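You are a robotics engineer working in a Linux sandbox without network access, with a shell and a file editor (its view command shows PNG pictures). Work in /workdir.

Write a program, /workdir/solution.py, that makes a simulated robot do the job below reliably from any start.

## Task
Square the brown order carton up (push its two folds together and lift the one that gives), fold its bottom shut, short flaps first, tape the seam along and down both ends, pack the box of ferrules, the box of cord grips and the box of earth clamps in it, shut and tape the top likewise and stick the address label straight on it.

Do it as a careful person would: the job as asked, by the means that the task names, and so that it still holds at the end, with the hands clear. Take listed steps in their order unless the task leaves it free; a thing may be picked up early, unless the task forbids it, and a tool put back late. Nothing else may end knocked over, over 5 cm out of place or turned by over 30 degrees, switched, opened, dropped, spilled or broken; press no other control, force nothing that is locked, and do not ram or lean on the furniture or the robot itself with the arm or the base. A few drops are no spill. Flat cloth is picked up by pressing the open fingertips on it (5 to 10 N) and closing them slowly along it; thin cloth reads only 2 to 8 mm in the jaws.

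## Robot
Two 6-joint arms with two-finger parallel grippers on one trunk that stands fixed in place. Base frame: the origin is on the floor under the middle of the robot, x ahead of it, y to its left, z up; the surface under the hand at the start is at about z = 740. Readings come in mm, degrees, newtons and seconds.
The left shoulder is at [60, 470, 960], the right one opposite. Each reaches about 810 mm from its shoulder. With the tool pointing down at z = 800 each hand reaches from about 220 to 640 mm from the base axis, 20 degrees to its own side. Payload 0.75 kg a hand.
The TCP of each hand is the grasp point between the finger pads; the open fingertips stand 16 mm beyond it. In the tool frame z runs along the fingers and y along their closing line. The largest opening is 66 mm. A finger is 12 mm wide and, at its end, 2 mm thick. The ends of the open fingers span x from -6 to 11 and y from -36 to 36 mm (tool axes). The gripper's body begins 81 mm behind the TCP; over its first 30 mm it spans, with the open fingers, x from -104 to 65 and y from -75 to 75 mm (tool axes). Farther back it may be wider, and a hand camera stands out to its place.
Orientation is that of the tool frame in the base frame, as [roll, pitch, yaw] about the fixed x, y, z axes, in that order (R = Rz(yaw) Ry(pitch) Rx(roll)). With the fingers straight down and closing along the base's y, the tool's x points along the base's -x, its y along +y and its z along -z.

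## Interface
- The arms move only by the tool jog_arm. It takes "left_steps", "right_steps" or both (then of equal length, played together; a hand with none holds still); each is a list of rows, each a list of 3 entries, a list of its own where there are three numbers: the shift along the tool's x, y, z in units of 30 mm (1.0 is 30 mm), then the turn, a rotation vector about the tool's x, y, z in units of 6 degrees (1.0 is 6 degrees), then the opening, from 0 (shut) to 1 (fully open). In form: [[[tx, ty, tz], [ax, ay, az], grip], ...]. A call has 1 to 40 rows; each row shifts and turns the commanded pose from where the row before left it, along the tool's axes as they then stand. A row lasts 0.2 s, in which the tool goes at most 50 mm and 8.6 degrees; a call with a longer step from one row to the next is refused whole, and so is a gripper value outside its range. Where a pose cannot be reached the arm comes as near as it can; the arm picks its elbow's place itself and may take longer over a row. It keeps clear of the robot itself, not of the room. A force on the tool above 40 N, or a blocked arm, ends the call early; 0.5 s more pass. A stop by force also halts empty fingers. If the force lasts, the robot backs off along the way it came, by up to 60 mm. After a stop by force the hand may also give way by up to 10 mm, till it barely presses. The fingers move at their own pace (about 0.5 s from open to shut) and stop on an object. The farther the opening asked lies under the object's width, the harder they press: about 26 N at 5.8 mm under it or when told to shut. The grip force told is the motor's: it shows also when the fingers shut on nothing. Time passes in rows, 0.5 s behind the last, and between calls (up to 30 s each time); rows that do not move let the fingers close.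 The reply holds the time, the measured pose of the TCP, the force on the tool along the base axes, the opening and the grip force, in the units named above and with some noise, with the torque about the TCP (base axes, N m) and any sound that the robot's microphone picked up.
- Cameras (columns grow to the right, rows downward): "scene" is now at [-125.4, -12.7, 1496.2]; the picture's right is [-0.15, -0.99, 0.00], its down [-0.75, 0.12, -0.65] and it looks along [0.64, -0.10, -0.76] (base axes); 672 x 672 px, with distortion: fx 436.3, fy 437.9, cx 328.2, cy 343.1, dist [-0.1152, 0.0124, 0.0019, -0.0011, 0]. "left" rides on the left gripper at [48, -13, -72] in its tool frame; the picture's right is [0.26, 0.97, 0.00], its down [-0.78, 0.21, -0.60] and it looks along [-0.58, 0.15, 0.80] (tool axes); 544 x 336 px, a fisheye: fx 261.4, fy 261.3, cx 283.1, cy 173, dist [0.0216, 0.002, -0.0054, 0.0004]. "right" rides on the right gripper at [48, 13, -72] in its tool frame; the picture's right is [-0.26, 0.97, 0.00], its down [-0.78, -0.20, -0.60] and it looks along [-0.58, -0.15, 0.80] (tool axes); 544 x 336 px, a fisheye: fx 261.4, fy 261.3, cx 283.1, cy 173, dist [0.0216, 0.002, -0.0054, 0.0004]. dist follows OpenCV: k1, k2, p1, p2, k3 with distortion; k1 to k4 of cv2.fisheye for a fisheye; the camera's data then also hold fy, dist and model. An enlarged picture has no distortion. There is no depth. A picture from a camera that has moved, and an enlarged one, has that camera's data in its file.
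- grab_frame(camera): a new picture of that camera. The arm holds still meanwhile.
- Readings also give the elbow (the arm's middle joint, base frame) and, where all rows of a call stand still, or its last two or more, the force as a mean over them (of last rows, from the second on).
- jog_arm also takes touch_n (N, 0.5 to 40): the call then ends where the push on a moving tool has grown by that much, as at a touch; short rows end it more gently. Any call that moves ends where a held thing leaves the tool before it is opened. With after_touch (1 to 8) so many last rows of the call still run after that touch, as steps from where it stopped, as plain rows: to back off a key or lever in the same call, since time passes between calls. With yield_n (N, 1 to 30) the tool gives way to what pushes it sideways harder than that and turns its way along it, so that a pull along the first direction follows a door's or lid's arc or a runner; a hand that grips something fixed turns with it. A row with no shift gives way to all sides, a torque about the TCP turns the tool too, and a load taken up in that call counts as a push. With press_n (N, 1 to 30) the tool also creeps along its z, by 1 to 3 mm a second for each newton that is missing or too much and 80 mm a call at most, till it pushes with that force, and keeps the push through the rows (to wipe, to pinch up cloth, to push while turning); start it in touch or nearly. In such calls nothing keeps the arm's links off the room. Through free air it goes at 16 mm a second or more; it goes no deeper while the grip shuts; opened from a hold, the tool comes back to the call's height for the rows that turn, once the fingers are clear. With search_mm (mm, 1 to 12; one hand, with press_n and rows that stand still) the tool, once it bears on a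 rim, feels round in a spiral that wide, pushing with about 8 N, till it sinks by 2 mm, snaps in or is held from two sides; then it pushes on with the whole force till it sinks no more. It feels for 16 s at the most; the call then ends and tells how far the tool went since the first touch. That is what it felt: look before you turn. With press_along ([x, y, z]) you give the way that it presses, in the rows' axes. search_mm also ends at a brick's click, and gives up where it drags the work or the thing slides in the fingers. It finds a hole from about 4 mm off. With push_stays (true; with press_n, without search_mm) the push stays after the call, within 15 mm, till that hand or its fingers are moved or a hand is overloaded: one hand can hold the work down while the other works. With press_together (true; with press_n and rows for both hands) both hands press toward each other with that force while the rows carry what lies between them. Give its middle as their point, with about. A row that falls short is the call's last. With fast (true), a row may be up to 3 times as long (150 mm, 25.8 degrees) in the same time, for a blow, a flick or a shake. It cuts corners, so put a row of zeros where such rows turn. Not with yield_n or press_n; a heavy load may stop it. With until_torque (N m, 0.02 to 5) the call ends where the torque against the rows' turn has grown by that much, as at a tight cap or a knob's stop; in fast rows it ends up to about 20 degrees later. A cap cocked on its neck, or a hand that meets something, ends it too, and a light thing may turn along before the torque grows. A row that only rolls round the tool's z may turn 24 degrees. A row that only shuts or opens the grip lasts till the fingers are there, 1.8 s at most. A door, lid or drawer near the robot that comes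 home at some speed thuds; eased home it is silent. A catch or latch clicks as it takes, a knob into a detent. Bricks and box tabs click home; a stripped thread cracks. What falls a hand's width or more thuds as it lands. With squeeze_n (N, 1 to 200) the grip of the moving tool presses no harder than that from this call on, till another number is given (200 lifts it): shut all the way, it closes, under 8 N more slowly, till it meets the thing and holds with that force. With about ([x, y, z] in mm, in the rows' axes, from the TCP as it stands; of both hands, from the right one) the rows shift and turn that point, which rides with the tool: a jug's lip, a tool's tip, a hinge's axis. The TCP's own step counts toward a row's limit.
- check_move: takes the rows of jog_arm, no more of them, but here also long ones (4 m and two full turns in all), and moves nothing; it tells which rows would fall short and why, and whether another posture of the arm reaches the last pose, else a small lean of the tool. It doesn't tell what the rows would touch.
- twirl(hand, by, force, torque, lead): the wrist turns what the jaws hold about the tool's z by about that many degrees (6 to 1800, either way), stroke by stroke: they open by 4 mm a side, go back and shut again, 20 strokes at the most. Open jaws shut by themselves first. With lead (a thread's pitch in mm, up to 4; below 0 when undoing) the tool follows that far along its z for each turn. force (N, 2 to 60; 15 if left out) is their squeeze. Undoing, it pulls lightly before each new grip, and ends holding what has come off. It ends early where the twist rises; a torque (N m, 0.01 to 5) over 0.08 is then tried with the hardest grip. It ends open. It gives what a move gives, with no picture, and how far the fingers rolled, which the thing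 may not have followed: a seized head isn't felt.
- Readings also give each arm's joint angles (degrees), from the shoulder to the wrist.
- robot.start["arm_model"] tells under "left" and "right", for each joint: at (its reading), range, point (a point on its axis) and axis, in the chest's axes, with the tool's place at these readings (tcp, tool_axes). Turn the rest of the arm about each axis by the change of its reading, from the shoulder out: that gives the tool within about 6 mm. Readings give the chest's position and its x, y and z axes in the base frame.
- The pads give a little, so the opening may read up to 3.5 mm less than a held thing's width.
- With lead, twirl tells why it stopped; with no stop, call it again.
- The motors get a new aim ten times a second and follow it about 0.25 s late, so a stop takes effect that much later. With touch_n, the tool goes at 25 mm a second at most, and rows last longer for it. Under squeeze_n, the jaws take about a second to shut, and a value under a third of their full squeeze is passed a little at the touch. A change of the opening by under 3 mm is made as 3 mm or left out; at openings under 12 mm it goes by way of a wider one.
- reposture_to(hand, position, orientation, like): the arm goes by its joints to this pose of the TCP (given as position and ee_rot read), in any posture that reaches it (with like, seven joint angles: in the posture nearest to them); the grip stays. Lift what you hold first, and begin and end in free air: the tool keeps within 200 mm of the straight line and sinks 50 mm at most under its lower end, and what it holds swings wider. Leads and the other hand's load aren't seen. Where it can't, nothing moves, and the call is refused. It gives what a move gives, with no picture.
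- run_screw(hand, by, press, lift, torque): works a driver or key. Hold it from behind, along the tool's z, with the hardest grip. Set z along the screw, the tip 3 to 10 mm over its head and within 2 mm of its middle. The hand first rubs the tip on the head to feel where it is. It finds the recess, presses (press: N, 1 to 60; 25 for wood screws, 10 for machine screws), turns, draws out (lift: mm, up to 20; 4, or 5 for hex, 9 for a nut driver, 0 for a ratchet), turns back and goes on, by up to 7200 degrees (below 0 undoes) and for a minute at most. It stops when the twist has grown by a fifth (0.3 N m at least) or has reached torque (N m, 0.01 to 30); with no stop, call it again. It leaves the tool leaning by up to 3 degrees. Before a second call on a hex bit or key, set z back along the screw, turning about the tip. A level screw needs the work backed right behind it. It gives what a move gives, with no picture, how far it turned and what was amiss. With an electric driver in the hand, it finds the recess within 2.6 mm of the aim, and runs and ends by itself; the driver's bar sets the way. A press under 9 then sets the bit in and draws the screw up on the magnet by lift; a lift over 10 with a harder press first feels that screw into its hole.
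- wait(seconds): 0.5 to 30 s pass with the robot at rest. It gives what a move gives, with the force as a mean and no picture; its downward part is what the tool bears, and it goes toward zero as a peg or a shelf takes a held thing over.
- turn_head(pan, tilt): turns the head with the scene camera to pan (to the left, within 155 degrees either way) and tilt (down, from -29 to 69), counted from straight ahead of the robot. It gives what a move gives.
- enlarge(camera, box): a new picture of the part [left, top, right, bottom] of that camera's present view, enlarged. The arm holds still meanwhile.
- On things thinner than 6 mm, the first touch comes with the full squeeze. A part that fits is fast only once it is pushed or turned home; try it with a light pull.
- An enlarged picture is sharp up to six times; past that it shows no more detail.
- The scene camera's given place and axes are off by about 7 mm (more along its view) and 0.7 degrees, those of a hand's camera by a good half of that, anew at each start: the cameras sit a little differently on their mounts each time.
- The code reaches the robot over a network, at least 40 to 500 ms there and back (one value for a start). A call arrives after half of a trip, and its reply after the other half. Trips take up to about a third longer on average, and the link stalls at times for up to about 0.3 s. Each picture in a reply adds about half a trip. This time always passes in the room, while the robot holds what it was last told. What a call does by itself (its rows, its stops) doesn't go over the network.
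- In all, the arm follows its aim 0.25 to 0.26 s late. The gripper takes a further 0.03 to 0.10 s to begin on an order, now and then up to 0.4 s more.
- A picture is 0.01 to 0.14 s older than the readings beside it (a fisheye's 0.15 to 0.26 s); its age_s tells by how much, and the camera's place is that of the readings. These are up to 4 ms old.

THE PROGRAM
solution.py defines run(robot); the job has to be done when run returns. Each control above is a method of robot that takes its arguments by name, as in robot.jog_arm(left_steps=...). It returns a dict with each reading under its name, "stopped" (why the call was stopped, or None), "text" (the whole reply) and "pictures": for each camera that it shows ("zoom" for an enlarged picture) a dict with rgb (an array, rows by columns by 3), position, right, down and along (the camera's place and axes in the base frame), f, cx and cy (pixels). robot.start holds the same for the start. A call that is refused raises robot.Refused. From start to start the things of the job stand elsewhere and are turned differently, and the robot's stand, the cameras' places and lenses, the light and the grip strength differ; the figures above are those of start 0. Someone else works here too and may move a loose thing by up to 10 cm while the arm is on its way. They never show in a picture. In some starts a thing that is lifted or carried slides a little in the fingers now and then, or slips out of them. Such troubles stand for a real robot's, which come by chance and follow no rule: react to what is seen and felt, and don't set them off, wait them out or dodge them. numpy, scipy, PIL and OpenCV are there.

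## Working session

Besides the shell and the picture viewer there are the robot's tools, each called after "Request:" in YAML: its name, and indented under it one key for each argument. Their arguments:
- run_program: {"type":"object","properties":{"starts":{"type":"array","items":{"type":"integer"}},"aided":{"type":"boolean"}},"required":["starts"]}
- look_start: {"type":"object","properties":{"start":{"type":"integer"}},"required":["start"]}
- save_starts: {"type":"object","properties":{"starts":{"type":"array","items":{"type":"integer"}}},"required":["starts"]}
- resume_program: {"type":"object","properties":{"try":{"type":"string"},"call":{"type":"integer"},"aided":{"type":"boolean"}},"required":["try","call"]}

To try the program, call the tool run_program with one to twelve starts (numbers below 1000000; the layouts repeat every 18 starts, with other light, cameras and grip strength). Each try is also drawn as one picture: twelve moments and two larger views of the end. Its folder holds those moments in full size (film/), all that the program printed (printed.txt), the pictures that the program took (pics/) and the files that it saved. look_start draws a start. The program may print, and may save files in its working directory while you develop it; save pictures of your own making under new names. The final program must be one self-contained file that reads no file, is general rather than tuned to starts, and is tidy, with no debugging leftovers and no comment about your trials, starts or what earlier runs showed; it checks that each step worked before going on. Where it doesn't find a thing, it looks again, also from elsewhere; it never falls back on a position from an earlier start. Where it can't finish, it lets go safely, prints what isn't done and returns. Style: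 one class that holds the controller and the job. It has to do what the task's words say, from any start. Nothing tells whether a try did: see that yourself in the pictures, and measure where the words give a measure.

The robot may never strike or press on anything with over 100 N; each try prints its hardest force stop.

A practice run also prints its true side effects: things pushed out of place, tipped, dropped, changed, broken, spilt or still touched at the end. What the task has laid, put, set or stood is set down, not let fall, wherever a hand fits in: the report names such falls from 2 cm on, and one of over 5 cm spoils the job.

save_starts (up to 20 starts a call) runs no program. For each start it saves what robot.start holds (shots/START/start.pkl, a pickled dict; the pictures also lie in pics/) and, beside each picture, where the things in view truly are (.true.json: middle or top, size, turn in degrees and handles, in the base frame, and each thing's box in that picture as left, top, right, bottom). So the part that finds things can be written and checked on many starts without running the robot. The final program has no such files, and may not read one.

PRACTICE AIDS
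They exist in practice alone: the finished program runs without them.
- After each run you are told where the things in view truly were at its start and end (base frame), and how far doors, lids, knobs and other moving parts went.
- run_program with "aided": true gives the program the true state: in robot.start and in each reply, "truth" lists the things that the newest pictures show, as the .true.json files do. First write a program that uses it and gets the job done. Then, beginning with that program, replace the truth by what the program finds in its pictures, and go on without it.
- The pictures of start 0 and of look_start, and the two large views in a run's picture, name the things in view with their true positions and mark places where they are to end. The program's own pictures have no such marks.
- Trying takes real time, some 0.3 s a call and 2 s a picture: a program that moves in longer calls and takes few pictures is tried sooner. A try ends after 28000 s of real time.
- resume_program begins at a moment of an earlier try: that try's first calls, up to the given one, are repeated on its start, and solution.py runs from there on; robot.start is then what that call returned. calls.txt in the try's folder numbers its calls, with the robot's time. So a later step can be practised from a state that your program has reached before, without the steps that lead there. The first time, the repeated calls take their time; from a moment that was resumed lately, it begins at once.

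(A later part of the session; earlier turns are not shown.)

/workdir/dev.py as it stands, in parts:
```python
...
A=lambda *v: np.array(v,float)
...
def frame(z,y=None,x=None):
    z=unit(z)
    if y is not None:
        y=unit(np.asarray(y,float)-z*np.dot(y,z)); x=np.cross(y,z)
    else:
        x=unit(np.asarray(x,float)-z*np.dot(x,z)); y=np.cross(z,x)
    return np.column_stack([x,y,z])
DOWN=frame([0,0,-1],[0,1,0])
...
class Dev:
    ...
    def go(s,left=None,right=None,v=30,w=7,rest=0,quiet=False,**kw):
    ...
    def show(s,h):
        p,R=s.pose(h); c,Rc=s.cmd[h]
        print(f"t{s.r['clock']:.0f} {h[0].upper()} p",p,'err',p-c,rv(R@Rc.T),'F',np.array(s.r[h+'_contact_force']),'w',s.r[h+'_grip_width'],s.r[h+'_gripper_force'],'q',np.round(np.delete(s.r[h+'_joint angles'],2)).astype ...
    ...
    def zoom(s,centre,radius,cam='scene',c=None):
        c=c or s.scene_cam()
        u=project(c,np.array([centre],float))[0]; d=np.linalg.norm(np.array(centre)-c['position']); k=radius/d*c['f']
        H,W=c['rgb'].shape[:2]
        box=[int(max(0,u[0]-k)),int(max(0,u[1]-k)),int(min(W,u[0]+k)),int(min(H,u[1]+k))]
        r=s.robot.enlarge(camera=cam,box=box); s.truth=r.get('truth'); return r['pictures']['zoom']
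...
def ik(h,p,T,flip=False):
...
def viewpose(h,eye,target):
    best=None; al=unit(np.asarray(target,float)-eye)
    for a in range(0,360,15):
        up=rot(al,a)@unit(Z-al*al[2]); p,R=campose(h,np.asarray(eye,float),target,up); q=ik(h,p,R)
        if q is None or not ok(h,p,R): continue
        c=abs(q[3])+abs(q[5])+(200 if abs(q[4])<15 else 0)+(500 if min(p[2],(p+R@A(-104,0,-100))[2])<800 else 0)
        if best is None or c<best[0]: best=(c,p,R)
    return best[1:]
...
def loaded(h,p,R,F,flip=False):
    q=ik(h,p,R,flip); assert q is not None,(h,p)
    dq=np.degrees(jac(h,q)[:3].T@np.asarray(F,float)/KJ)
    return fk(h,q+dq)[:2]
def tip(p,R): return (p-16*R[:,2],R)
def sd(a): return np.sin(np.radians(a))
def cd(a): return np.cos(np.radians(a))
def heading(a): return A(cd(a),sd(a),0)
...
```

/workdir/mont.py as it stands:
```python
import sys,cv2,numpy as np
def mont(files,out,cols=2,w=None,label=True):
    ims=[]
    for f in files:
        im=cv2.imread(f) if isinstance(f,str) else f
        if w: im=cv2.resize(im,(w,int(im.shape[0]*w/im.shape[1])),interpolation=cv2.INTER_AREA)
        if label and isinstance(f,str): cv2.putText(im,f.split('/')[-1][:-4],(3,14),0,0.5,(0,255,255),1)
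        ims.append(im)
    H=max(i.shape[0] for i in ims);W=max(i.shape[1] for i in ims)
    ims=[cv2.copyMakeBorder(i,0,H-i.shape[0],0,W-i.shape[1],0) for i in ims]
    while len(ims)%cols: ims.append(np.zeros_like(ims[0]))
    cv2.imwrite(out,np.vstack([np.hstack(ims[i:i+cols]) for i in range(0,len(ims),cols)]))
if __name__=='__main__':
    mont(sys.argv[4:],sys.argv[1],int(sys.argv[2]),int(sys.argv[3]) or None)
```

```bash
cd /workdir; head -24 runs/028_start3/printed.txt | cut -c1-250; ls runs/028_start3/pics; cat runs/011_start3/printed.txt | cut -c1-200 | head -60
```

```text
state restored
t17 L p [337.2  18.7 781.4] err [ 0.4 -2.2  1.6] [ 0.4  0.3 -0. ] F [ 1.3 -1.8  2.9] w 0.0 15.5 q [ 54  39  90  22  35 130]
t17 R p [ 353.8 -356.   785. ] err [3.8 1.  4.5] [ 0.6 -0.8  0. ] F [1.6 0.6 2.8] w 0.0 16.9 q [ 12  16 132  30  32 -16]
   ! stops so far: 1, the hardest at 49 N | stopped in row 8 (left hand): the force on the tool passed its limit at 49 N (the readings are from after the stop); the commanded pose is now the measured one
t19 L p [338.3  18.6 760.1] err [0. 0. 0.] [0. 0. 0.] F [-1.2  0.5  0. ] w 0.0 0.0 q [ 54  42  90  24  33 127]
t19 R p [ 350.2 -354.5  756.6] err [0. 0. 0.] [0. 0. 0.] F [-1.1 -0.1 -1.9] w 0.0 17.4 q [ 12  21 132  34  28 -20]
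[338.3  12.6 745.3] [ 350.  -350.2  741.2]
   ! stops so far: 2, the hardest at 49 N | stopped in row 5 (left hand): the force on the tool passed its limit at 43 N (the readings are from after the stop); the commanded pose is now the measured one
t21 L p [340.3  17.6 759.9] err [0. 0. 0.] [0. 0. 0.] F [-1.2  1.3  2.6] w 3.0 1.5 q [ 54  42  89  24  33 128]
t21 R p [ 349.6 -346.6  756.8] err [0. 0. 0.] [0. 0. 0.] F [1.5 0.  0.3] w 0.0 17.0 q [ 14  21 132  34  27 -20]
   ! stops so far: 3, the hardest at 49 N | stopped in row 7 (left hand): the force on the tool passed its limit at 40 N (the readings are from after the stop); the commanded pose is now the measured one
t23 L p [352.   11.2 759.8] err [0. 0. 0.] [0. 0. 0.] F [ 2.5 -1.8  0.8] w 0.0 0.3 q [ 53  43  87  22  33 130]
t23 R p [ 352.3 -352.7  756.5] err [0. 0. 0.] [0. 0. 0.] F [ 2.8 -1.6  0.6] w 0.0 17.4 q [ 13  21 132  33  27 -18]
   ! stops so far: 4, the hardest at 49 N | stopped in row 7 (left hand): the force on the tool passed its limit at 41 N (the readings are from after the stop); the commanded pose is now the measured one
t25 L p [352.1  11.1 759.8] err [0. 0. 0.] [0. 0. 0.] F [-1.   3.3  3.2] w 0.0 0.8 q [ 53  44  86  22  34 130]
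t25 R p [ 352.2 -352.6  756.4] err [0. 0. 0.] [0. 0. 0.] F [ 1.3  0.7 -0.2] w 0.0 17.3 q [ 13  21 132  33  27 -18]
   C theta 2.0 ([356.0, -106.0, 742.0], -91.0, 0) {}
   ! stops so far: 5, the hardest at 49 N | stopped in row 9 (left hand): the force on the tool passed its limit at 42 N (the readings are from after the stop); the commanded pose is now the measured one
t29 L p [352.2  10.9 760. ] err [0. 0. 0.] [0. 0. 0.] F [-1.6  1.7  5. ] w 0.3 0.2 q [ 53  44  85  22  35 131]
t29 R p [ 352.4 -352.6  756.5] err [0. 0. 0.] [0. 0. 0.] F [ 1.  -0.5 -1.2] w 0.0 17.7 q [ 13  21 132  33  27 -19]
   C theta 2.0 ([356.0, -106.0, 742.0], -91.0, 0) {}
   ! stops so far: 6, the hardest at 49 N | stopped in row 10 (left hand): the force on the tool passed its limit at 43 N (the readings are from after the stop); the commanded pose is now the measured one
t32 L p [354.4  10.8 759.7] err [0. 0. 0.] [0. 0. 0.] F [ 2.  -0.7  5.4] w 0.6 1.0 q [ 53  44  85  21  36 132]
t32 R p [ 351.7 -352.7  756.5] err [0. 0. 0.] [0. 0. 0.] F [ 1.  -0.3 -1.3] w 0.0 17.0 q [ 13  21 132  33  28 -18]
018_scene.json
018_scene.png
019_zoom.json
019_zoom.png
021_zoom.json
021_zoom.png
024_zoom.json
024_zoom.png
026_zoom.json
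026_zoom.png
029_zoom.json
029_zoom.png
031_zoom.json
031_zoom.png
   ! stopped in row 10 (left hand): touch
t9 L p [355.3  18.1 758.1] err [-0.2 -0.1  3. ] [ 0.1 -0.1 -0.4] F [-1.2  1.6  2.3] w 0.0 15.8 q [53 41 94 27 22 45]
   ! stopped in row 11 (right hand): touch
t13 R p [ 454.2 -351.5  755.2] err [-0.6  0.  -1.6] [-0.   0.2 -0.1] F [-0.2 -0.1 -1.4] w 0.0 15.4 q [  9  34 105  23  44  68]
   ! stops so far: 1, the hardest at 40 N | stopped in row 14 (left hand): the force on the tool passed its limit at 40 N (the readings are from after the stop); the commanded pose is now the measured
t17 L p [365.4   4.  760.3] err [0. 0. 0.] [0. 0. 0.] F [ 2.2 -1.3  4. ] w 0.0 15.4 q [54 43 88 21 26 52]
t17 R p [ 456.5 -346.9  755.1] err [0. 0. 0.] [0. 0. 0.] F [-1.1 -0.4  3.1] w 0.0 15.2 q [ 11  34 105  21  43  74]
   T back wall:178; left wall:2
   ! stops so far: 1, the hardest at 40 N
t26 R p [ 455.6 -343.9  763.2] err [ 15.8 -48.4  -7.6] [-1.3  0.  -4.8] F [  7.  -16.2  -4.8] w 0.0 15.5 q [ 11  33 105  20  44  76]
   ! stops so far: 2, the hardest at 40 N | stopped in row 7 (left hand): the force on the tool passed its limit at 40 N (the readings are from after the stop); the commanded pose is now the measured 
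t28 L p [367.7   5.2 760.2] err [0. 0. 0.] [0. 0. 0.] F [ 2.3 -1.4  2.4] w 0.0 15.6 q [53 43 88 21 26 53]
t28 R p [ 454.2 -345.8  763.4] err [0. 0. 0.] [0. 0. 0.] F [-0.3 -1.8 -0.2] w 0.0 15.1 q [ 13  32 105  14  44  82]
   ! stops so far: 3, the hardest at 40 N | stopped in row 17 (left hand): the force on the tool passed its limit at 40 N (the readings are from after the stop); the commanded pose is now the measured
t32 L p [368.7   3.9 760.3] err [0. 0. 0.] [0. 0. 0.] F [ 0.4 -1.3  3.9] w 0.0 15.1 q [53 44 87 21 27 53]
t32 R p [ 459.8 -348.5  770. ] err [0. 0. 0.] [0. 0. 0.] F [-1.1 -0.1 -0.1] w 0.0 15.3 q [  7  33 105  30  46  65]
   T back wall:177.9; left wall:2.1
   ! stops so far: 4, the hardest at 40 N | stopped in row 16 (right hand): the arm was blocked; the commanded pose is now the measured one
t37 L p [372.7  -2.3 760.1] err [0. 0. 0.] [0. 0. 0.] F [-0.5  1.2  2.7] w 0.0 15.6 q [53 44 88 28 22 45]
t37 R p [ 458.1 -352.8  763.9] err [0. 0. 0.] [0. 0. 0.] F [-0.3 -0.9  0.4] w 0.0 15.3 q [ 13  32 105  10  43  87]
   ! stops so far: 4, the hardest at 40 N
t42 L p [373.2  -2.  759.9] err [18.7 14.5  9.2] [0.1 0.1 1.8] F [-7.  20.3 17.7] w 0.0 15.3 q [53 44 89 28 22 46]
t42 R p [ 463.6 -353.2  770.4] err [ 22.9 -54.5   0.9] [-2.4 -2.  -5.9] F [  1.1 -23.5   4.6] w 0.0 15.4 q [  4  34 105  35  48  59]
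   T back wall:169.3; left wall:10.7
```

```bash
cd /workdir; cat > solution.py <<'E'
import sys; sys.path.insert(0,'/workdir')
from dev import *
def run(robot):
    d=Dev(robot)
    c=A(341,-99,740); u=heading(-88); n=np.cross(Z,u)
    Lf=c-100*u; Rf=c+240*u
    RL=lambda t: frame(u*sd(t)-Z*cd(t),x=u)
    RR=lambda t: frame(-u*sd(t)-Z*cd(t),x=-n)
    d.go(left=tip(Lf-10*u+25*Z,RL(22)),right=tip(Rf+10*u+25*Z,RR(15)),rest=1,quiet=True)
    d.go(left=tip(Lf-10*u-1*Z,RL(22)),right=tip(Rf+10*u-0*Z,RR(15)),v=6,rest=2)
    print(d.tipat('left'),d.tipat('right'))
    zr=d.tipat('right')[2]
    pl=Lf-10*u-1*Z; pr=Rf-3*u; pr[2]=zr
    for a,P in ((0,3),(2,10),(4,16)):
        d.go(left=tip(pl+a*u,RL(22)),right=loaded('right',*tip(pr,RR(15)),-P*u),v=5,rest=3)
    d.zoom(A(350,-170,760),260); d.carton()
    for a,P,h in ((6,22,0),(8,26,5),(10,30,10),(12,34,16),(14,38,24)):
        d.go(left=tip(pl+a*u,RL(22)),right=loaded('right',*tip(pr+h*Z,RR(15)),-P*u),v=3,rest=3)
        d.zoom(A(350,-170,760),260); th,_,_=d.carton()
        if th>12: break
E
```

```text
(no output)
```

Request:
resume_program:
  try: "027_start3"
  call: 7
  aided: true

```text
start 3: the program ran to its end; ended at 44 s after 17 calls; force stops 2, the hardest at 40 N; side effects: oc carton left is still touched; picture: runs/029_start3/film.png
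truly, at the start (base frame, mm): brown order carton middle [385.0, -100.0, 742.0], turned -75.0 degrees; box of ferrules middle [299.0, 115.0, 765.0], turned -87.0 degrees; brown order carton inside top [337.0, -113.0, 813.0], turned -75.0 degrees; box of cord grips middle [391.0, 115.0, 766.0], turned -94.0 degrees; box of earth clamps middle [483.0, 115.0, 764.0], turned -88.0 degrees; address label middle [470.0, 266.0, 815.0], turned -87.0 degrees; order tray middle [391.0, 115.0, 745.0], turned -90.0 degrees; brown order carton left bottom flap middle [293.0, -93.0, 748.0], turned to 0.0 degrees (shut 90.0, open 0.0); brown order carton front bottom flap middle [297.0, -124.0, 742.0], turned to 0.0 degrees (shut 90.0, open 0.0); brown order carton left wall middle [377.0, -71.0, 748.0], turned to 2.0 degrees (shut 90.0, open 0.0); label feeder middle [503.0, 268.0, 777.0], turned -87.0 degrees; brown order carton left top flap middle [462.0, -48.0, 748.0], turned to 0.0 degrees (shut 90.0, open 0.0); brown order carton back bottom flap middle [333.0, -259.0, 751.0], turned to 0.0 degrees (shut 90.0, open 0.0); brown order carton front top flap middle [473.0, -76.0, 742.0], turned to 0.0 degrees (shut 90.0, open 0.0); brown order carton back wall middle [421.0, -235.0, 751.0], turned to 178.0 degrees (shut 90.0, open 0.0); brown order carton back top flap middle [510.0, -211.0, 751.0], turned to 0.0 degrees (shut 90.0, open 0.0)
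truly, at the end (base frame, mm): brown order carton middle [348.0, -107.0, 742.0], turned -89.0 degrees; box of ferrules middle [299.0, 115.0, 765.0], turned -87.0 degrees; brown order carton inside top [298.0, -108.0, 813.0], turned -89.0 degrees; box of cord grips middle [391.0, 115.0, 766.0], turned -94.0 degrees; box of earth clamps middle [483.0, 115.0, 764.0], turned -88.0 degrees; address label middle [470.0, 266.0, 815.0], turned -87.0 degrees; brown order carton back wall middle [349.0, -247.0, 751.0], turned to 178.0 degrees (shut 90.0, open 0.0); brown order carton left wall middle [347.0, -77.0, 748.0], turned to 2.0 degrees (shut 90.0, open 0.0); brown order carton back bottom flap middle [258.0, -248.0, 751.0], turned to 0.0 degrees (shut 90.0, open 0.0); brown order carton left bottom flap middle [260.0, -78.0, 748.0], turned to 0.0 degrees (shut 90.0, open 0.0); brown order carton back top flap middle [441.0, -246.0, 751.0], turned to 0.0 degrees (shut 90.0, open 0.0); brown order carton left top flap middle [435.0, -76.0, 748.0], turned to -0.1 degrees (shut 90.0, open 0.0); order tray middle [391.0, 115.0, 745.0], turned -90.0 degrees; brown order carton front bottom flap middle [256.0, -108.0, 742.0], turned to 0.2 degrees (shut 90.0, open 0.0); brown order carton front top flap middle [439.0, -106.0, 742.0], turned to 0.3 degrees (shut 90.0, open 0.0); green tape gun middle [511.0, -467.0, 769.0], turned 3.0 degrees
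truly, parts that move: brown order carton left bottom flap turns from 90 (shut) to 0 (open) degrees: 0 at the start, 0 to 0 on the way, 0 at the end; brown order carton front bottom flap turns from 90 (shut) to 0 (open) degrees: 0 at the start, 0 to 0.2 on the way, 0.2 at the end; brown order carton left wall turns from 90 (shut) to 0 (open) degrees: 2 at the start, 2 to 2.1 on the way, 2 at the end; brown order carton left top flap turns from 90 (shut) to 0 (open) degrees: 0 at the start, -0.1 to 0 on the way, -0.1 at the end; brown order carton back bottom flap turns from 90 (shut) to 0 (open) degrees: 0 at the start, 0 to 0 on the way, 0 at the end; brown order carton front top flap turns from 90 (shut) to 0 (open) degrees: 0 at the start, 0 to 0.4 on the way, 0.3 at the end; brown order carton back wall turns from 90 (shut) to 0 (open) degrees: 178 at the start, 178 to 178 on the way, 178 at the end; brown order carton back top flap turns from 90 (shut) to 0 (open) degrees: 0 at the start, 0 to 0 on the way, 0 at the end
 [ 3.2 -1.4  9.1] [-0.5 -0.2 -0. ] F [-8.9 13.8 17.3] w 0.0 15.4 q [ 54  42  89  24  32 128]
t23 R p [ 352.1 -347.5  759.2] err [  4.7 -21.8  -2.4] [-0.5 -0.1 -2.3] F [ -2.2 -17.1  -1. ] w 0.0 16.6 q [ 14  21 132  33  28 -18]
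t25 L p [342.   14.9 763.1] err [4.9 2.  9.3] [-0.2 -0.  -0.1] F [-8.7 18.9 22.2] w 0.0 15.5 q [ 54  42  89  23  33 128]
t25 R p [ 353.3 -345.6  760.4] err [  7.5 -28.4  -2.7] [-0.7 -0.  -2.7] F [ -2.3 -21.8  -2. ] w 0.0 17.3 q [ 14  21 131  33  28 -18]
   C theta 2.1 ([344.0, -99.0, 742.0], -88.0, 0) {}
t28 L p [343.   15.7 762.7] err [5.8 4.8 8.9] [ 0.2  0.2 -0.1] F [-12.2  24.3  23.5] w 0.0 15.2 q [ 54  42  89  23  33 128]
t28 R p [ 353.8 -344.3  760.8] err [  9.8 -35.7  -3.8] [-1.1 -0.1 -3.4] F [ -0.6 -26.8  -1.4] w 0.0 17.2 q [ 14  21 131  33  28 -18]
   C theta 2.1 ([345.0, -98.0, 742.0], -88.0, 0) {}
   ! stops so far: 1, the hardest at 40 N | stopped in row 4 (left hand): the force on the tool passed its limit at 40 N (the readings are from after the stop); the commanded pose is now the measured one
t30 L p [346.6  17.1 763.9] err [0. 0. 0.] [0. 0. 0.] F [-0.8  2.2  0.8] w 0.0 0.0 q [ 53  42  88  23  34 128]
t30 R p [ 353.7 -343.3  762. ] err [0. 0. 0.] [0. 0. 0.] F [-0.6 -0.4  1.1] w 0.0 16.8 q [ 14  21 131  33  28 -18]
   C theta 2.0 ([347.0, -96.0, 742.0], -89.0, 0) {}
   ! stops so far: 1, the hardest at 40 N
t35 L p [348.9  18.2 763. ] err [11.6 11.3  9.2] [ 0.1 -0.3  0.4] F [-7.4 23.  21.5] w 1.2 2.8 q [ 53  42  88  22  33 128]
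t35 R p [ 351.8 -340.8  765.8] err [ 10.5 -43.8 -11. ] [-1.8  0.5 -4. ] F [  1.2 -26.8  -5.6] w 0.0 17.3 q [ 15  20 131  32  30 -16]
   C theta 2.1 ([348.0, -95.0, 743.0], -89.0, 1) {}
   ! stops so far: 2, the hardest at 40 N | stopped in row 5 (left hand): the force on the tool passed its limit at 40 N (the readings are from after the stop); the commanded pose is now the measured one
t38 L p [349.1  18.7 763.4] err [0. 0. 0.] [0. 0. 0.] F [-2.1  2.7  4.2] w 0.0 0.1 q [ 53  42  88  22  33 128]
t38 R p [ 350.8 -340.9  770.9] err [0. 0. 0.] [0. 0. 0.] F [-3.8 -1.1  1. ] w 0.0 16.6 q [ 15  19 131  30  31 -14]
   C theta 2.0 ([348.0, -95.0, 742.0], -90.0, 0) {}
   ! stops so far: 2, the hardest at 40 N
t44 L p [348.2   6.8 763.2] err [10.8  3.9  9.4] [-0.5 -0.7  0.9] F [-2.3  7.9 11.3] w 0.0 0.0 q [ 54  43  87  22  33 130]
t44 R p [ 335.  -288.3  786.3] err [-3.2 -3.2 -7. ] [-0.6  0.7  0.2] F [-1.8 -1.4 -3.9] w 0.0 17.5 q [ 23  17 130  32  33 -12]
   C theta 2.0 ([348.0, -107.0, 742.0], -89.0, 0) {}
```

```bash
cd /workdir; head -12 runs/029_start3/printed.txt | cut -c1-200; ls runs/029_start3/pics; python3 mont.py v/a.png 2 700 runs/029_start3/pics/*zoom.png | tail -1
```

```text
state restored
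t19 L p [339.6  12.9 762.9] err [ 2.6 -4.   9.1] [-0.7 -0.2 -0. ] F [-3.1  4.3 14. ] w 0.0 15.6 q [ 54  42  89  24  32 127]
t19 R p [ 352.5 -350.6  759.1] err [2.6 2.4 3.6] [ 0.6 -0.6  0. ] F [0.5 0.  2.8] w 0.0 17.4 q [ 13  21 132  34  28 -20]
[339.9   6.7 748.1] [ 352.5 -346.3  743.7]
t21 L p [339.9  12.9 762.9] err [ 2.9 -4.   9.1] [-0.7 -0.3  0. ] F [-4.1  5.9 14.7] w 0.0 15.4 q [ 54  42  89  24  32 127]
t21 R p [ 351.8 -348.1  759. ] err [  2.9 -12.4  -0.9] [ 0.2 -0.2 -1.5] F [ -3.3 -11.2   1.8] w 0.0 17.6 q [ 13  21 132  34  28 -18]
t23 L p [340.2  13.5 762.9] err [ 3.2 -1.4  9.1] [-0.5 -0.2 -0. ] F [-8.9 13.8 17.3] w 0.0 15.4 q [ 54  42  89  24  32 128]
t23 R p [ 352.1 -347.5  759.2] err [  4.7 -21.8  -2.4] [-0.5 -0.1 -2.3] F [ -2.2 -17.1  -1. ] w 0.0 16.6 q [ 14  21 132  33  28 -18]
t25 L p [342.   14.9 763.1] err [4.9 2.  9.3] [-0.2 -0.  -0.1] F [-8.7 18.9 22.2] w 0.0 15.5 q [ 54  42  89  23  33 128]
t25 R p [ 353.3 -345.6  760.4] err [  7.5 -28.4  -2.7] [-0.7 -0.  -2.7] F [ -2.3 -21.8  -2. ] w 0.0 17.3 q [ 14  21 131  33  28 -18]
   C theta 2.1 ([344.0, -99.0, 742.0], -88.0, 0) {}
t28 L p [343.   15.7 762.7] err [5.8 4.8 8.9] [ 0.2  0.2 -0.1] F [-12.2  24.3  23.5] w 0.0 15.2 q [ 54  42  89  23  33 128]
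019_scene.json
019_scene.png
020_zoom.json
020_zoom.png
022_zoom.json
022_zoom.png
024_zoom.json
024_zoom.png
027_zoom.json
027_zoom.png
029_zoom.json
029_zoom.png
032_zoom.json
032_zoom.png
```

View /workdir/v/a.png

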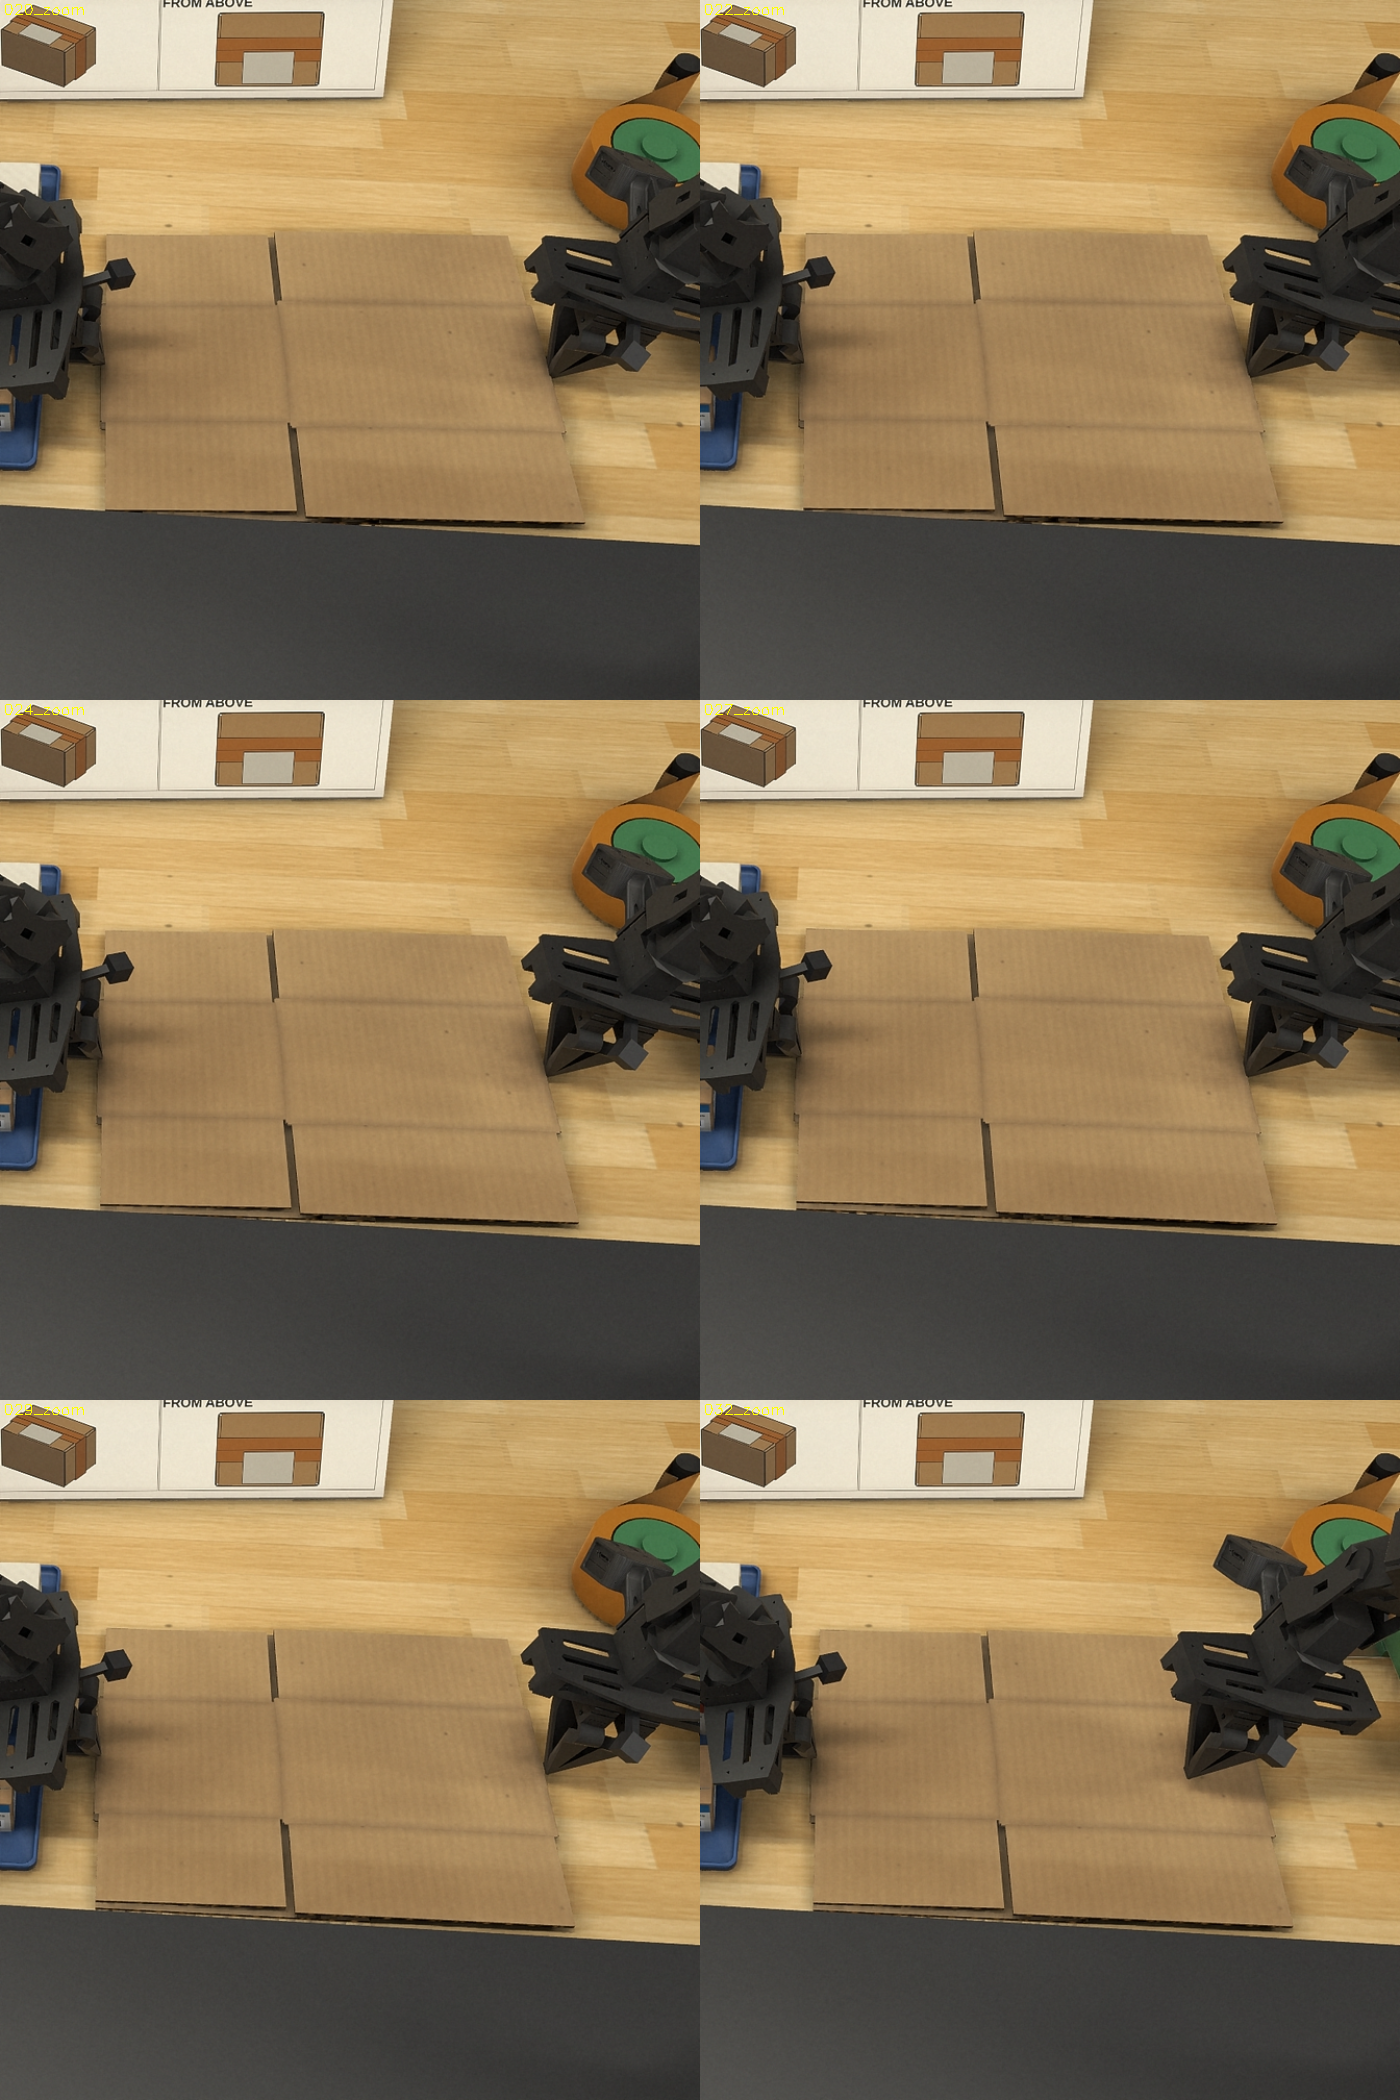

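```bash
cd /workdir; cat > solution.py <<'E'
import sys; sys.path.insert(0,'/workdir')
from dev import *
def run(robot):
    d=Dev(robot)
    c=A(341,-99,740); u=heading(-88); n=np.cross(Z,u)
    Lf=c-100*u; Rf=c+240*u
    d.go(left=(A(336,200,1000),DOWN,1),right=(A(350,-420,950),DOWN,1))
    d.zoom(Lf-55*n,45); d.zoom(Lf+55*n,45); d.zoom(Rf-55*n,45); d.zoom(Rf+55*n,45)
    for h,P,s in (('left',Lf,-1),('right',Rf,1)):
        for off in (A(70,0,110),):
            tg=P+55*n+5*Z
            eye=P+55*n+off+s*25*u
            p,R=viewpose(h,eye,tg); print(p,R[:,2])
            d.goq(**{h:(p+40*Z,R,1)},rest=2)
            d.hzoom(h,tg,35)
E
python3 - <<'E'
from dev import *
c=A(341,-99,740); u=heading(-88); n=np.cross(Z,u)
Lf=c-100*u; Rf=c+240*u
for h,P,s in (('left',Lf,-1),('right',Rf,1)):
    tg=P+55*n+5*Z; eye=P+55*n+A(70,0,110)+s*25*u
    p,R=viewpose(h,eye,tg); print(p,R[:,2],ik(h,p+40*Z,R))
E
```

```text
[417.1  11.4 776.5] [ 0.  0. -1.] [  52.7   57.2   43.5   -1.7   78.8 -121.8]
[ 424.6 -344.4  780.8] [-0.9  0.3 -0.3] [  6.5  63.   59.5  30.2 124.   11.7]
```

Request:
resume_program:
  try: "027_start3"
  call: 7
  aided: true

```text
start 3: the program ran to its end; ended at 33 s after 10 calls; force stops 0; side effects: none; picture: runs/030_start3/film.png
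truly, at the start (base frame, mm): brown order carton middle [385.0, -100.0, 742.0], turned -75.0 degrees; box of ferrules middle [299.0, 115.0, 765.0], turned -87.0 degrees; brown order carton inside top [337.0, -113.0, 813.0], turned -75.0 degrees; box of cord grips middle [391.0, 115.0, 766.0], turned -94.0 degrees; box of earth clamps middle [483.0, 115.0, 764.0], turned -88.0 degrees; address label middle [470.0, 266.0, 815.0], turned -87.0 degrees; order tray middle [391.0, 115.0, 745.0], turned -90.0 degrees; brown order carton left bottom flap middle [293.0, -93.0, 748.0], turned to 0.0 degrees (shut 90.0, open 0.0); brown order carton front bottom flap middle [297.0, -124.0, 742.0], turned to 0.0 degrees (shut 90.0, open 0.0); brown order carton left wall middle [377.0, -71.0, 748.0], turned to 2.0 degrees (shut 90.0, open 0.0); label feeder middle [503.0, 268.0, 777.0], turned -87.0 degrees; brown order carton left top flap middle [462.0, -48.0, 748.0], turned to 0.0 degrees (shut 90.0, open 0.0); brown order carton back bottom flap middle [333.0, -259.0, 751.0], turned to 0.0 degrees (shut 90.0, open 0.0); brown order carton front top flap middle [473.0, -76.0, 742.0], turned to 0.0 degrees (shut 90.0, open 0.0); brown order carton back wall middle [421.0, -235.0, 751.0], turned to 178.0 degrees (shut 90.0, open 0.0); brown order carton back top flap middle [510.0, -211.0, 751.0], turned to 0.0 degrees (shut 90.0, open 0.0)
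truly, at the end (base frame, mm): brown order carton middle [341.0, -99.0, 742.0], turned -88.0 degrees; box of ferrules middle [299.0, 115.0, 765.0], turned -87.0 degrees; brown order carton inside top [291.0, -101.0, 813.0], turned -88.0 degrees; box of cord grips middle [391.0, 115.0, 766.0], turned -94.0 degrees; box of earth clamps middle [483.0, 115.0, 764.0], turned -88.0 degrees; address label middle [470.0, 266.0, 815.0], turned -87.0 degrees; brown order carton left top flap middle [427.0, -65.0, 748.0], turned to 0.0 degrees (shut 90.0, open 0.0); brown order carton right top flap middle [436.0, -265.0, 744.0], turned to -0.0 degrees (shut 90.0, open 0.0); brown order carton front top flap middle [432.0, -95.0, 742.0], turned to 0.4 degrees (shut 90.0, open 0.0); brown order carton left wall middle [340.0, -69.0, 748.0], turned to 2.0 degrees (shut 90.0, open 0.0); order tray middle [391.0, 115.0, 745.0], turned -90.0 degrees; brown order carton back top flap middle [438.0, -235.0, 751.0], turned to 0.0 degrees (shut 90.0, open 0.0); brown order carton right wall middle [348.0, -269.0, 744.0], turned to 2.0 degrees (shut 90.0, open 0.0); brown order carton back wall middle [347.0, -239.0, 751.0], turned to 178.0 degrees (shut 90.0, open 0.0); green tape gun middle [511.0, -467.0, 769.0], turned 3.0 degrees; brown order carton left bottom flap middle [252.0, -72.0, 748.0], turned to 0.0 degrees (shut 90.0, open 0.0)
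truly, parts that move: brown order carton left bottom flap turns from 90 (shut) to 0 (open) degrees: 0 at the start, 0 to 0 on the way, 0 at the end; brown order carton front bottom flap turns from 90 (shut) to 0 (open) degrees: 0 at the start, 0 to 0.2 on the way, 0.2 at the end; brown order carton left wall turns from 90 (shut) to 0 (open) degrees: 2 at the start, 2 to 2 on the way, 2 at the end; brown order carton left top flap turns from 90 (shut) to 0 (open) degrees: 0 at the start, 0 to 0 on the way, 0 at the end; brown order carton back bottom flap turns from 90 (shut) to 0 (open) degrees: 0 at the start, 0 to 0 on the way, 0 at the end; brown order carton front top flap turns from 90 (shut) to 0 (open) degrees: 0 at the start, 0 to 0.4 on the way, 0.4 at the end; brown order carton back wall turns from 90 (shut) to 0 (open) degrees: 178 at the start, 178 to 178 on the way, 178 at the end; brown order carton back top flap turns from 90 (shut) to 0 (open) degrees: 0 at the start, 0 to 0 on the way, 0 at the end
state restored
t19 L p [338.3 194.6 993.9] err [ 2.3 -5.4 -6.1] [0.6 1.  0.3] F [ 6.4 -6.6  0.7] w 65.7 0.0 q [44  8 93  0 80 45]
t19 R p [ 347.2 -418.8  943.6] err [-2.8  1.2 -6.4] [0.8 0.8 0.4] F [ 0.6  1.2 -4.9] w 65.7 0.1 q [ 10  -8 122   1  67   9]
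[417.1  11.4 776.5] [ 0.  0. -1.]
t27 L p [417.6  13.5 812.7] err [ 0.5  2.1 -3.8] [0.7 0.8 0.5] F [-9.7 12.1  0.1] w 65.7 0.0 q [  52   58   42   -2   80 -122]
[ 424.6 -344.4  780.8] [-0.9  0.3 -0.3]
t33 R p [ 424.3 -341.8  821.6] err [-0.3  2.6  0.8] [ 0.3 -0.2  0.5] F [-10.2  -1.1   3.4] w 65.7 0.1 q [  7  63  59  30 124  12]
```

```bash
cd /workdir; python3 mont.py v/a.png 3 500 runs/030_start3/pics/*zoom.png | tail -1
```

```text
(no output)
```

View /workdir/v/a.png

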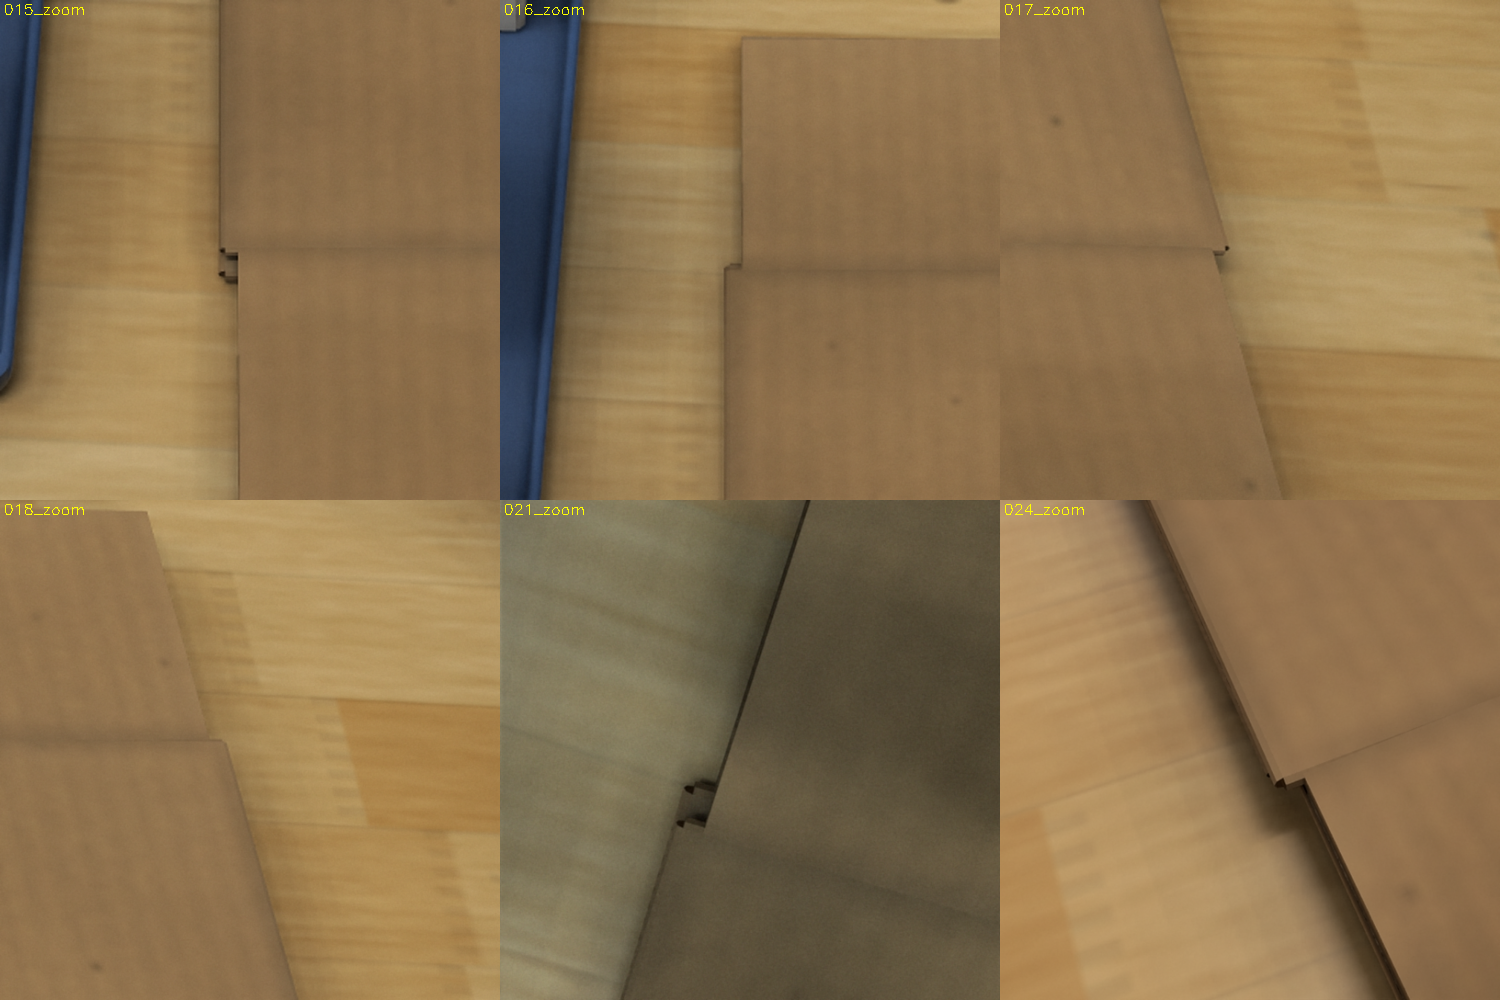

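```bash
cd /workdir; cat > solution.py <<'E'
import sys; sys.path.insert(0,'/workdir')
from dev import *
def run(robot):
    d=Dev(robot)
    c=A(341,-99,740); u=heading(-88); n=np.cross(Z,u)
    Lf=c-100*u; Rf=c+240*u
    RLx=lambda t: frame(u*sd(t)-Z*cd(t),x=u)
    RRx=lambda t: frame(-u*sd(t)-Z*cd(t),x=-u)
    RRy=lambda t: frame(-u*sd(t)-Z*cd(t),x=-n)
    RL=RLx(22)
    d.go(left=tip(Lf-20*u+25*Z,RL),quiet=True)
    d.go(left=tip(Lf-20*u+1*Z,RL),v=6,rest=2)
    pl=Lf-20*u+1*Z
    for nm,RR,hs in (('y15',RRy(15),(1,)),('x28',RRx(28),(0,2,4,6)),('y40',RRy(40),(2,4,6,8))):
        d.goq(right=tip(Rf+25*u+40*Z,RR),quiet=True)
        d.go(right=tip(Rf+25*u-10*Z,RR),v=3,touch_n=4,quiet=True)
        zr=d.tipat('right')[2]; print(nm,zr)
        for h in hs:
            pr=Rf+15*u; pr[2]=zr+h
            d.go(right=tip(pr,RR),v=8,rest=2,quiet=True)
            pr[2]+=zr+h-d.tipat('right')[2]
            d.go(right=tip(pr-45*u,RR),v=5,touch_n=7,quiet=True)
            p0=d.tipat('right'); print('h',h,'contact',p0, 'left',d.tipat('left'))
            Rf=Rf+((p0-Rf)@u)*u
            d.go(right=[loaded('right',*tip(p0,RR),-26*u),loaded('right',*tip(p0+8*Z,RR),-26*u)],v=5,rest=3)
            d.show('left')
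            d.zoom(A(350,-170,760),200); th,_,_=d.carton()
            d.go(right=[tip(p0,RR),tip(p0+15*u,RR)],v=10,quiet=True)
E
```

```text
(no output)
```

Request:
resume_program:
  try: "027_start3"
  call: 7
  aided: true

```text
start 3: the program ran to its end; ended at 137 s after 54 calls; force stops 0; side effects: oc carton left is still touched; picture: runs/031_start3/film.png
truly, at the start (base frame, mm): brown order carton middle [385.0, -100.0, 742.0], turned -75.0 degrees; box of ferrules middle [299.0, 115.0, 765.0], turned -87.0 degrees; brown order carton inside top [337.0, -113.0, 813.0], turned -75.0 degrees; box of cord grips middle [391.0, 115.0, 766.0], turned -94.0 degrees; box of earth clamps middle [483.0, 115.0, 764.0], turned -88.0 degrees; address label middle [470.0, 266.0, 815.0], turned -87.0 degrees; order tray middle [391.0, 115.0, 745.0], turned -90.0 degrees; brown order carton left bottom flap middle [293.0, -93.0, 748.0], turned to 0.0 degrees (shut 90.0, open 0.0); brown order carton front bottom flap middle [297.0, -124.0, 742.0], turned to 0.0 degrees (shut 90.0, open 0.0); brown order carton left wall middle [377.0, -71.0, 748.0], turned to 2.0 degrees (shut 90.0, open 0.0); label feeder middle [503.0, 268.0, 777.0], turned -87.0 degrees; brown order carton left top flap middle [462.0, -48.0, 748.0], turned to 0.0 degrees (shut 90.0, open 0.0); brown order carton back bottom flap middle [333.0, -259.0, 751.0], turned to 0.0 degrees (shut 90.0, open 0.0); brown order carton front top flap middle [473.0, -76.0, 742.0], turned to 0.0 degrees (shut 90.0, open 0.0); brown order carton back wall middle [421.0, -235.0, 751.0], turned to 178.0 degrees (shut 90.0, open 0.0); brown order carton back top flap middle [510.0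, -211.0, 751.0], turned to 0.0 degrees (shut 90.0, open 0.0)
truly, at the end (base frame, mm): brown order carton middle [347.0, -87.0, 742.0], turned -87.0 degrees; box of ferrules middle [301.0, 119.0, 765.0], turned -85.0 degrees; brown order carton inside top [297.0, -89.0, 813.0], turned -87.0 degrees; box of cord grips middle [391.0, 115.0, 766.0], turned -94.0 degrees; box of earth clamps middle [483.0, 115.0, 764.0], turned -88.0 degrees; address label middle [470.0, 266.0, 815.0], turned -87.0 degrees; brown order carton back wall middle [354.0, -226.0, 751.0], turned to 178.0 degrees (shut 90.0, open 0.0); brown order carton left wall middle [345.0, -56.0, 748.0], turned to 2.0 degrees (shut 90.0, open 0.0); order tray middle [391.0, 115.0, 745.0], turned -90.0 degrees; brown order carton back bottom flap middle [263.0, -231.0, 751.0], turned to 0.0 degrees (shut 90.0, open 0.0); brown order carton back top flap middle [445.0, -221.0, 751.0], turned to 0.0 degrees (shut 90.0, open 0.0); brown order carton left bottom flap middle [258.0, -61.0, 748.0], turned to 0.0 degrees (shut 90.0, open 0.0); brown order carton front bottom flap middle [255.0, -92.0, 742.0], turned to 0.3 degrees (shut 90.0, open 0.0); brown order carton left top flap middle [432.0, -52.0, 748.0], turned to 0.0 degrees (shut 90.0, open 0.0); brown order carton front top flap middle [438.0, -82.0, 742.0], turned to 0.3 degrees (shut 90.0, open 0.0); label feeder middle [503.0, 268.0, 777.0], turned -87.0 degrees
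truly, parts that move: brown order carton left bottom flap turns from 90 (shut) to 0 (open) degrees: 0 at the start, 0 to 0 on the way, 0 at the end; brown order carton front bottom flap turns from 90 (shut) to 0 (open) degrees: 0 at the start, 0 to 0.4 on the way, 0.3 at the end; brown order carton left wall turns from 90 (shut) to 0 (open) degrees: 2 at the start, 2 to 2.1 on the way, 2 at the end; brown order carton left top flap turns from 90 (shut) to 0 (open) degrees: 0 at the start, 0 to 0 on the way, 0 at the end; brown order carton back bottom flap turns from 90 (shut) to 0 (open) degrees: 0 at the start, 0 to 0 on the way, 0 at the end; brown order carton front top flap turns from 90 (shut) to 0 (open) degrees: 0 at the start, 0 to 0.4 on the way, 0.3 at the end; brown order carton back wall turns from 90 (shut) to 0 (open) degrees: 178 at the start, 177.9 to 178 on the way, 178 at the end; brown order carton back top flap turns from 90 (shut) to 0 (open) degrees: 0 at the start, 0 to 0 on the way, 0 at the end
9.6 -276.5  779.4] err [-3.6 -3.7 -1.9] [-0.5  0.7  0.5] F [ 1.   1.3 -6.8] w 0.0 17.9 q [ 18  21 132  57  37  52]
t62 L p [340.5  29.7 760.1] err [3.9 2.8 4.3] [0.6 1.  0.3] F [-0.2  0.4 -0.3] w 0.0 15.4 q [ 53  41  92  24  33 126]
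   C theta 2.0 ([347.0, -86.0, 742.0], -87.0, 0) {}
h 4 contact [ 343.9 -275.4  751.8] left [340.5  23.9 745.3]
t72 R p [ 327.3 -248.7  781.3] err [-4.3 -4.8 -2.8] [-0.4  0.6  0.5] F [-0.5 -0.6 -5.5] w 0.0 17.7 q [ 23  21 130  59  35  54]
t72 L p [340.5  29.6 760.2] err [3.9 2.7 4.4] [0.6 1.  0.3] F [-0.2 -0.1  0.7] w 0.0 15.7 q [ 53  41  92  24  33 126]
   C theta 2.0 ([347.0, -86.0, 742.0], -87.0, 0) {}
h 6 contact [ 342.6 -247.8  754.9] left [340.5  23.8 745.3]
t83 R p [ 325.7 -220.2  785. ] err [-4.8 -5.6 -4.3] [-0.4  0.3  0.6] F [ 0.7  0.1 -6.6] w 0.0 17.2 q [ 28  22 128  60  33  58]
t83 L p [340.5  29.6 760.2] err [3.9 2.7 4.4] [0.6 1.  0.4] F [ 0.2 -0.1 -0.1] w 0.0 15.3 q [ 53  41  92  24  33 126]
   C theta 2.0 ([347.0, -86.0, 742.0], -87.0, 0) {}
   ! stopped in row 12 (right hand): touch
y40 754.4434569220593
h 2 contact [ 343.2 -221.   759.5] left [340.4  23.7 745.4]
t101 R p [ 325.9 -195.5  790.1] err [-1.4 -4.5 -3.4] [-0.5  0.4  0.1] F [-0.2 -0.3 -5. ] w 0.0 17.3 q [ 26  25 128  78  41 -50]
t101 L p [340.4  29.5 760.3] err [3.8 2.6 4.5] [0.5 1.  0.4] F [-0.3 -0.1  0.3] w 0.0 15.2 q [ 53  41  92  24  33 126]
   C theta 2.0 ([347.0, -86.0, 742.0], -87.0, 0) {}
h 4 contact [ 344.3 -193.7  756.8] left [340.4  23.6 745.4]
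t112 R p [ 325.7 -165.9  787.8] err [-1.7 -4.6 -5.2] [-0.9  0.3 -0. ] F [-0.2 -0.2 -6.6] w 0.0 17.2 q [ 31  27 125  81  39 -48]
t112 L p [340.4  29.5 760.3] err [3.8 2.6 4.5] [0.5 1.  0.4] F [-0.4  0.5  0.9] w 0.0 15.3 q [ 53  41  92  24  33 126]
   C theta 2.0 ([347.0, -86.0, 742.0], -87.0, 0) {}
h 6 contact [ 342.2 -167.1  764.1] left [340.4  23.5 745.4]
t123 R p [ 320.7 -138.5  796.8] err [-3.  -5.2 -5.7] [-1.   0.4  0.1] F [-0.5  0.2 -5.1] w 0.0 17.5 q [ 35  27 123  81  37 -43]
t123 L p [340.4  29.4 760.3] err [3.8 2.5 4.5] [0.5 1.  0.4] F [ 1.2 -0.4  0.7] w 0.0 15.4 q [ 53  41  92  25  33 126]
   C theta 2.0 ([347.0, -87.0, 742.0], -87.0, 0) {}
h 8 contact [ 341.5 -139.7  760.9] left [340.4  23.5 745.5]
t134 R p [ 318.4 -109.7  793. ] err [-2.6 -5.8 -8.6] [-1.2  0.2  0.1] F [-0.2  0.7 -4.9] w 0.0 16.8 q [ 39  29 119  82  35 -41]
t134 L p [340.4  29.4 760.4] err [3.8 2.5 4.6] [0.5 1.  0.3] F [-0.2 -1.2  0.5] w 0.0 15.2 q [ 53  41  92  25  33 126]
   C theta 2.0 ([347.0, -87.0, 742.0], -87.0, 0) {}
```

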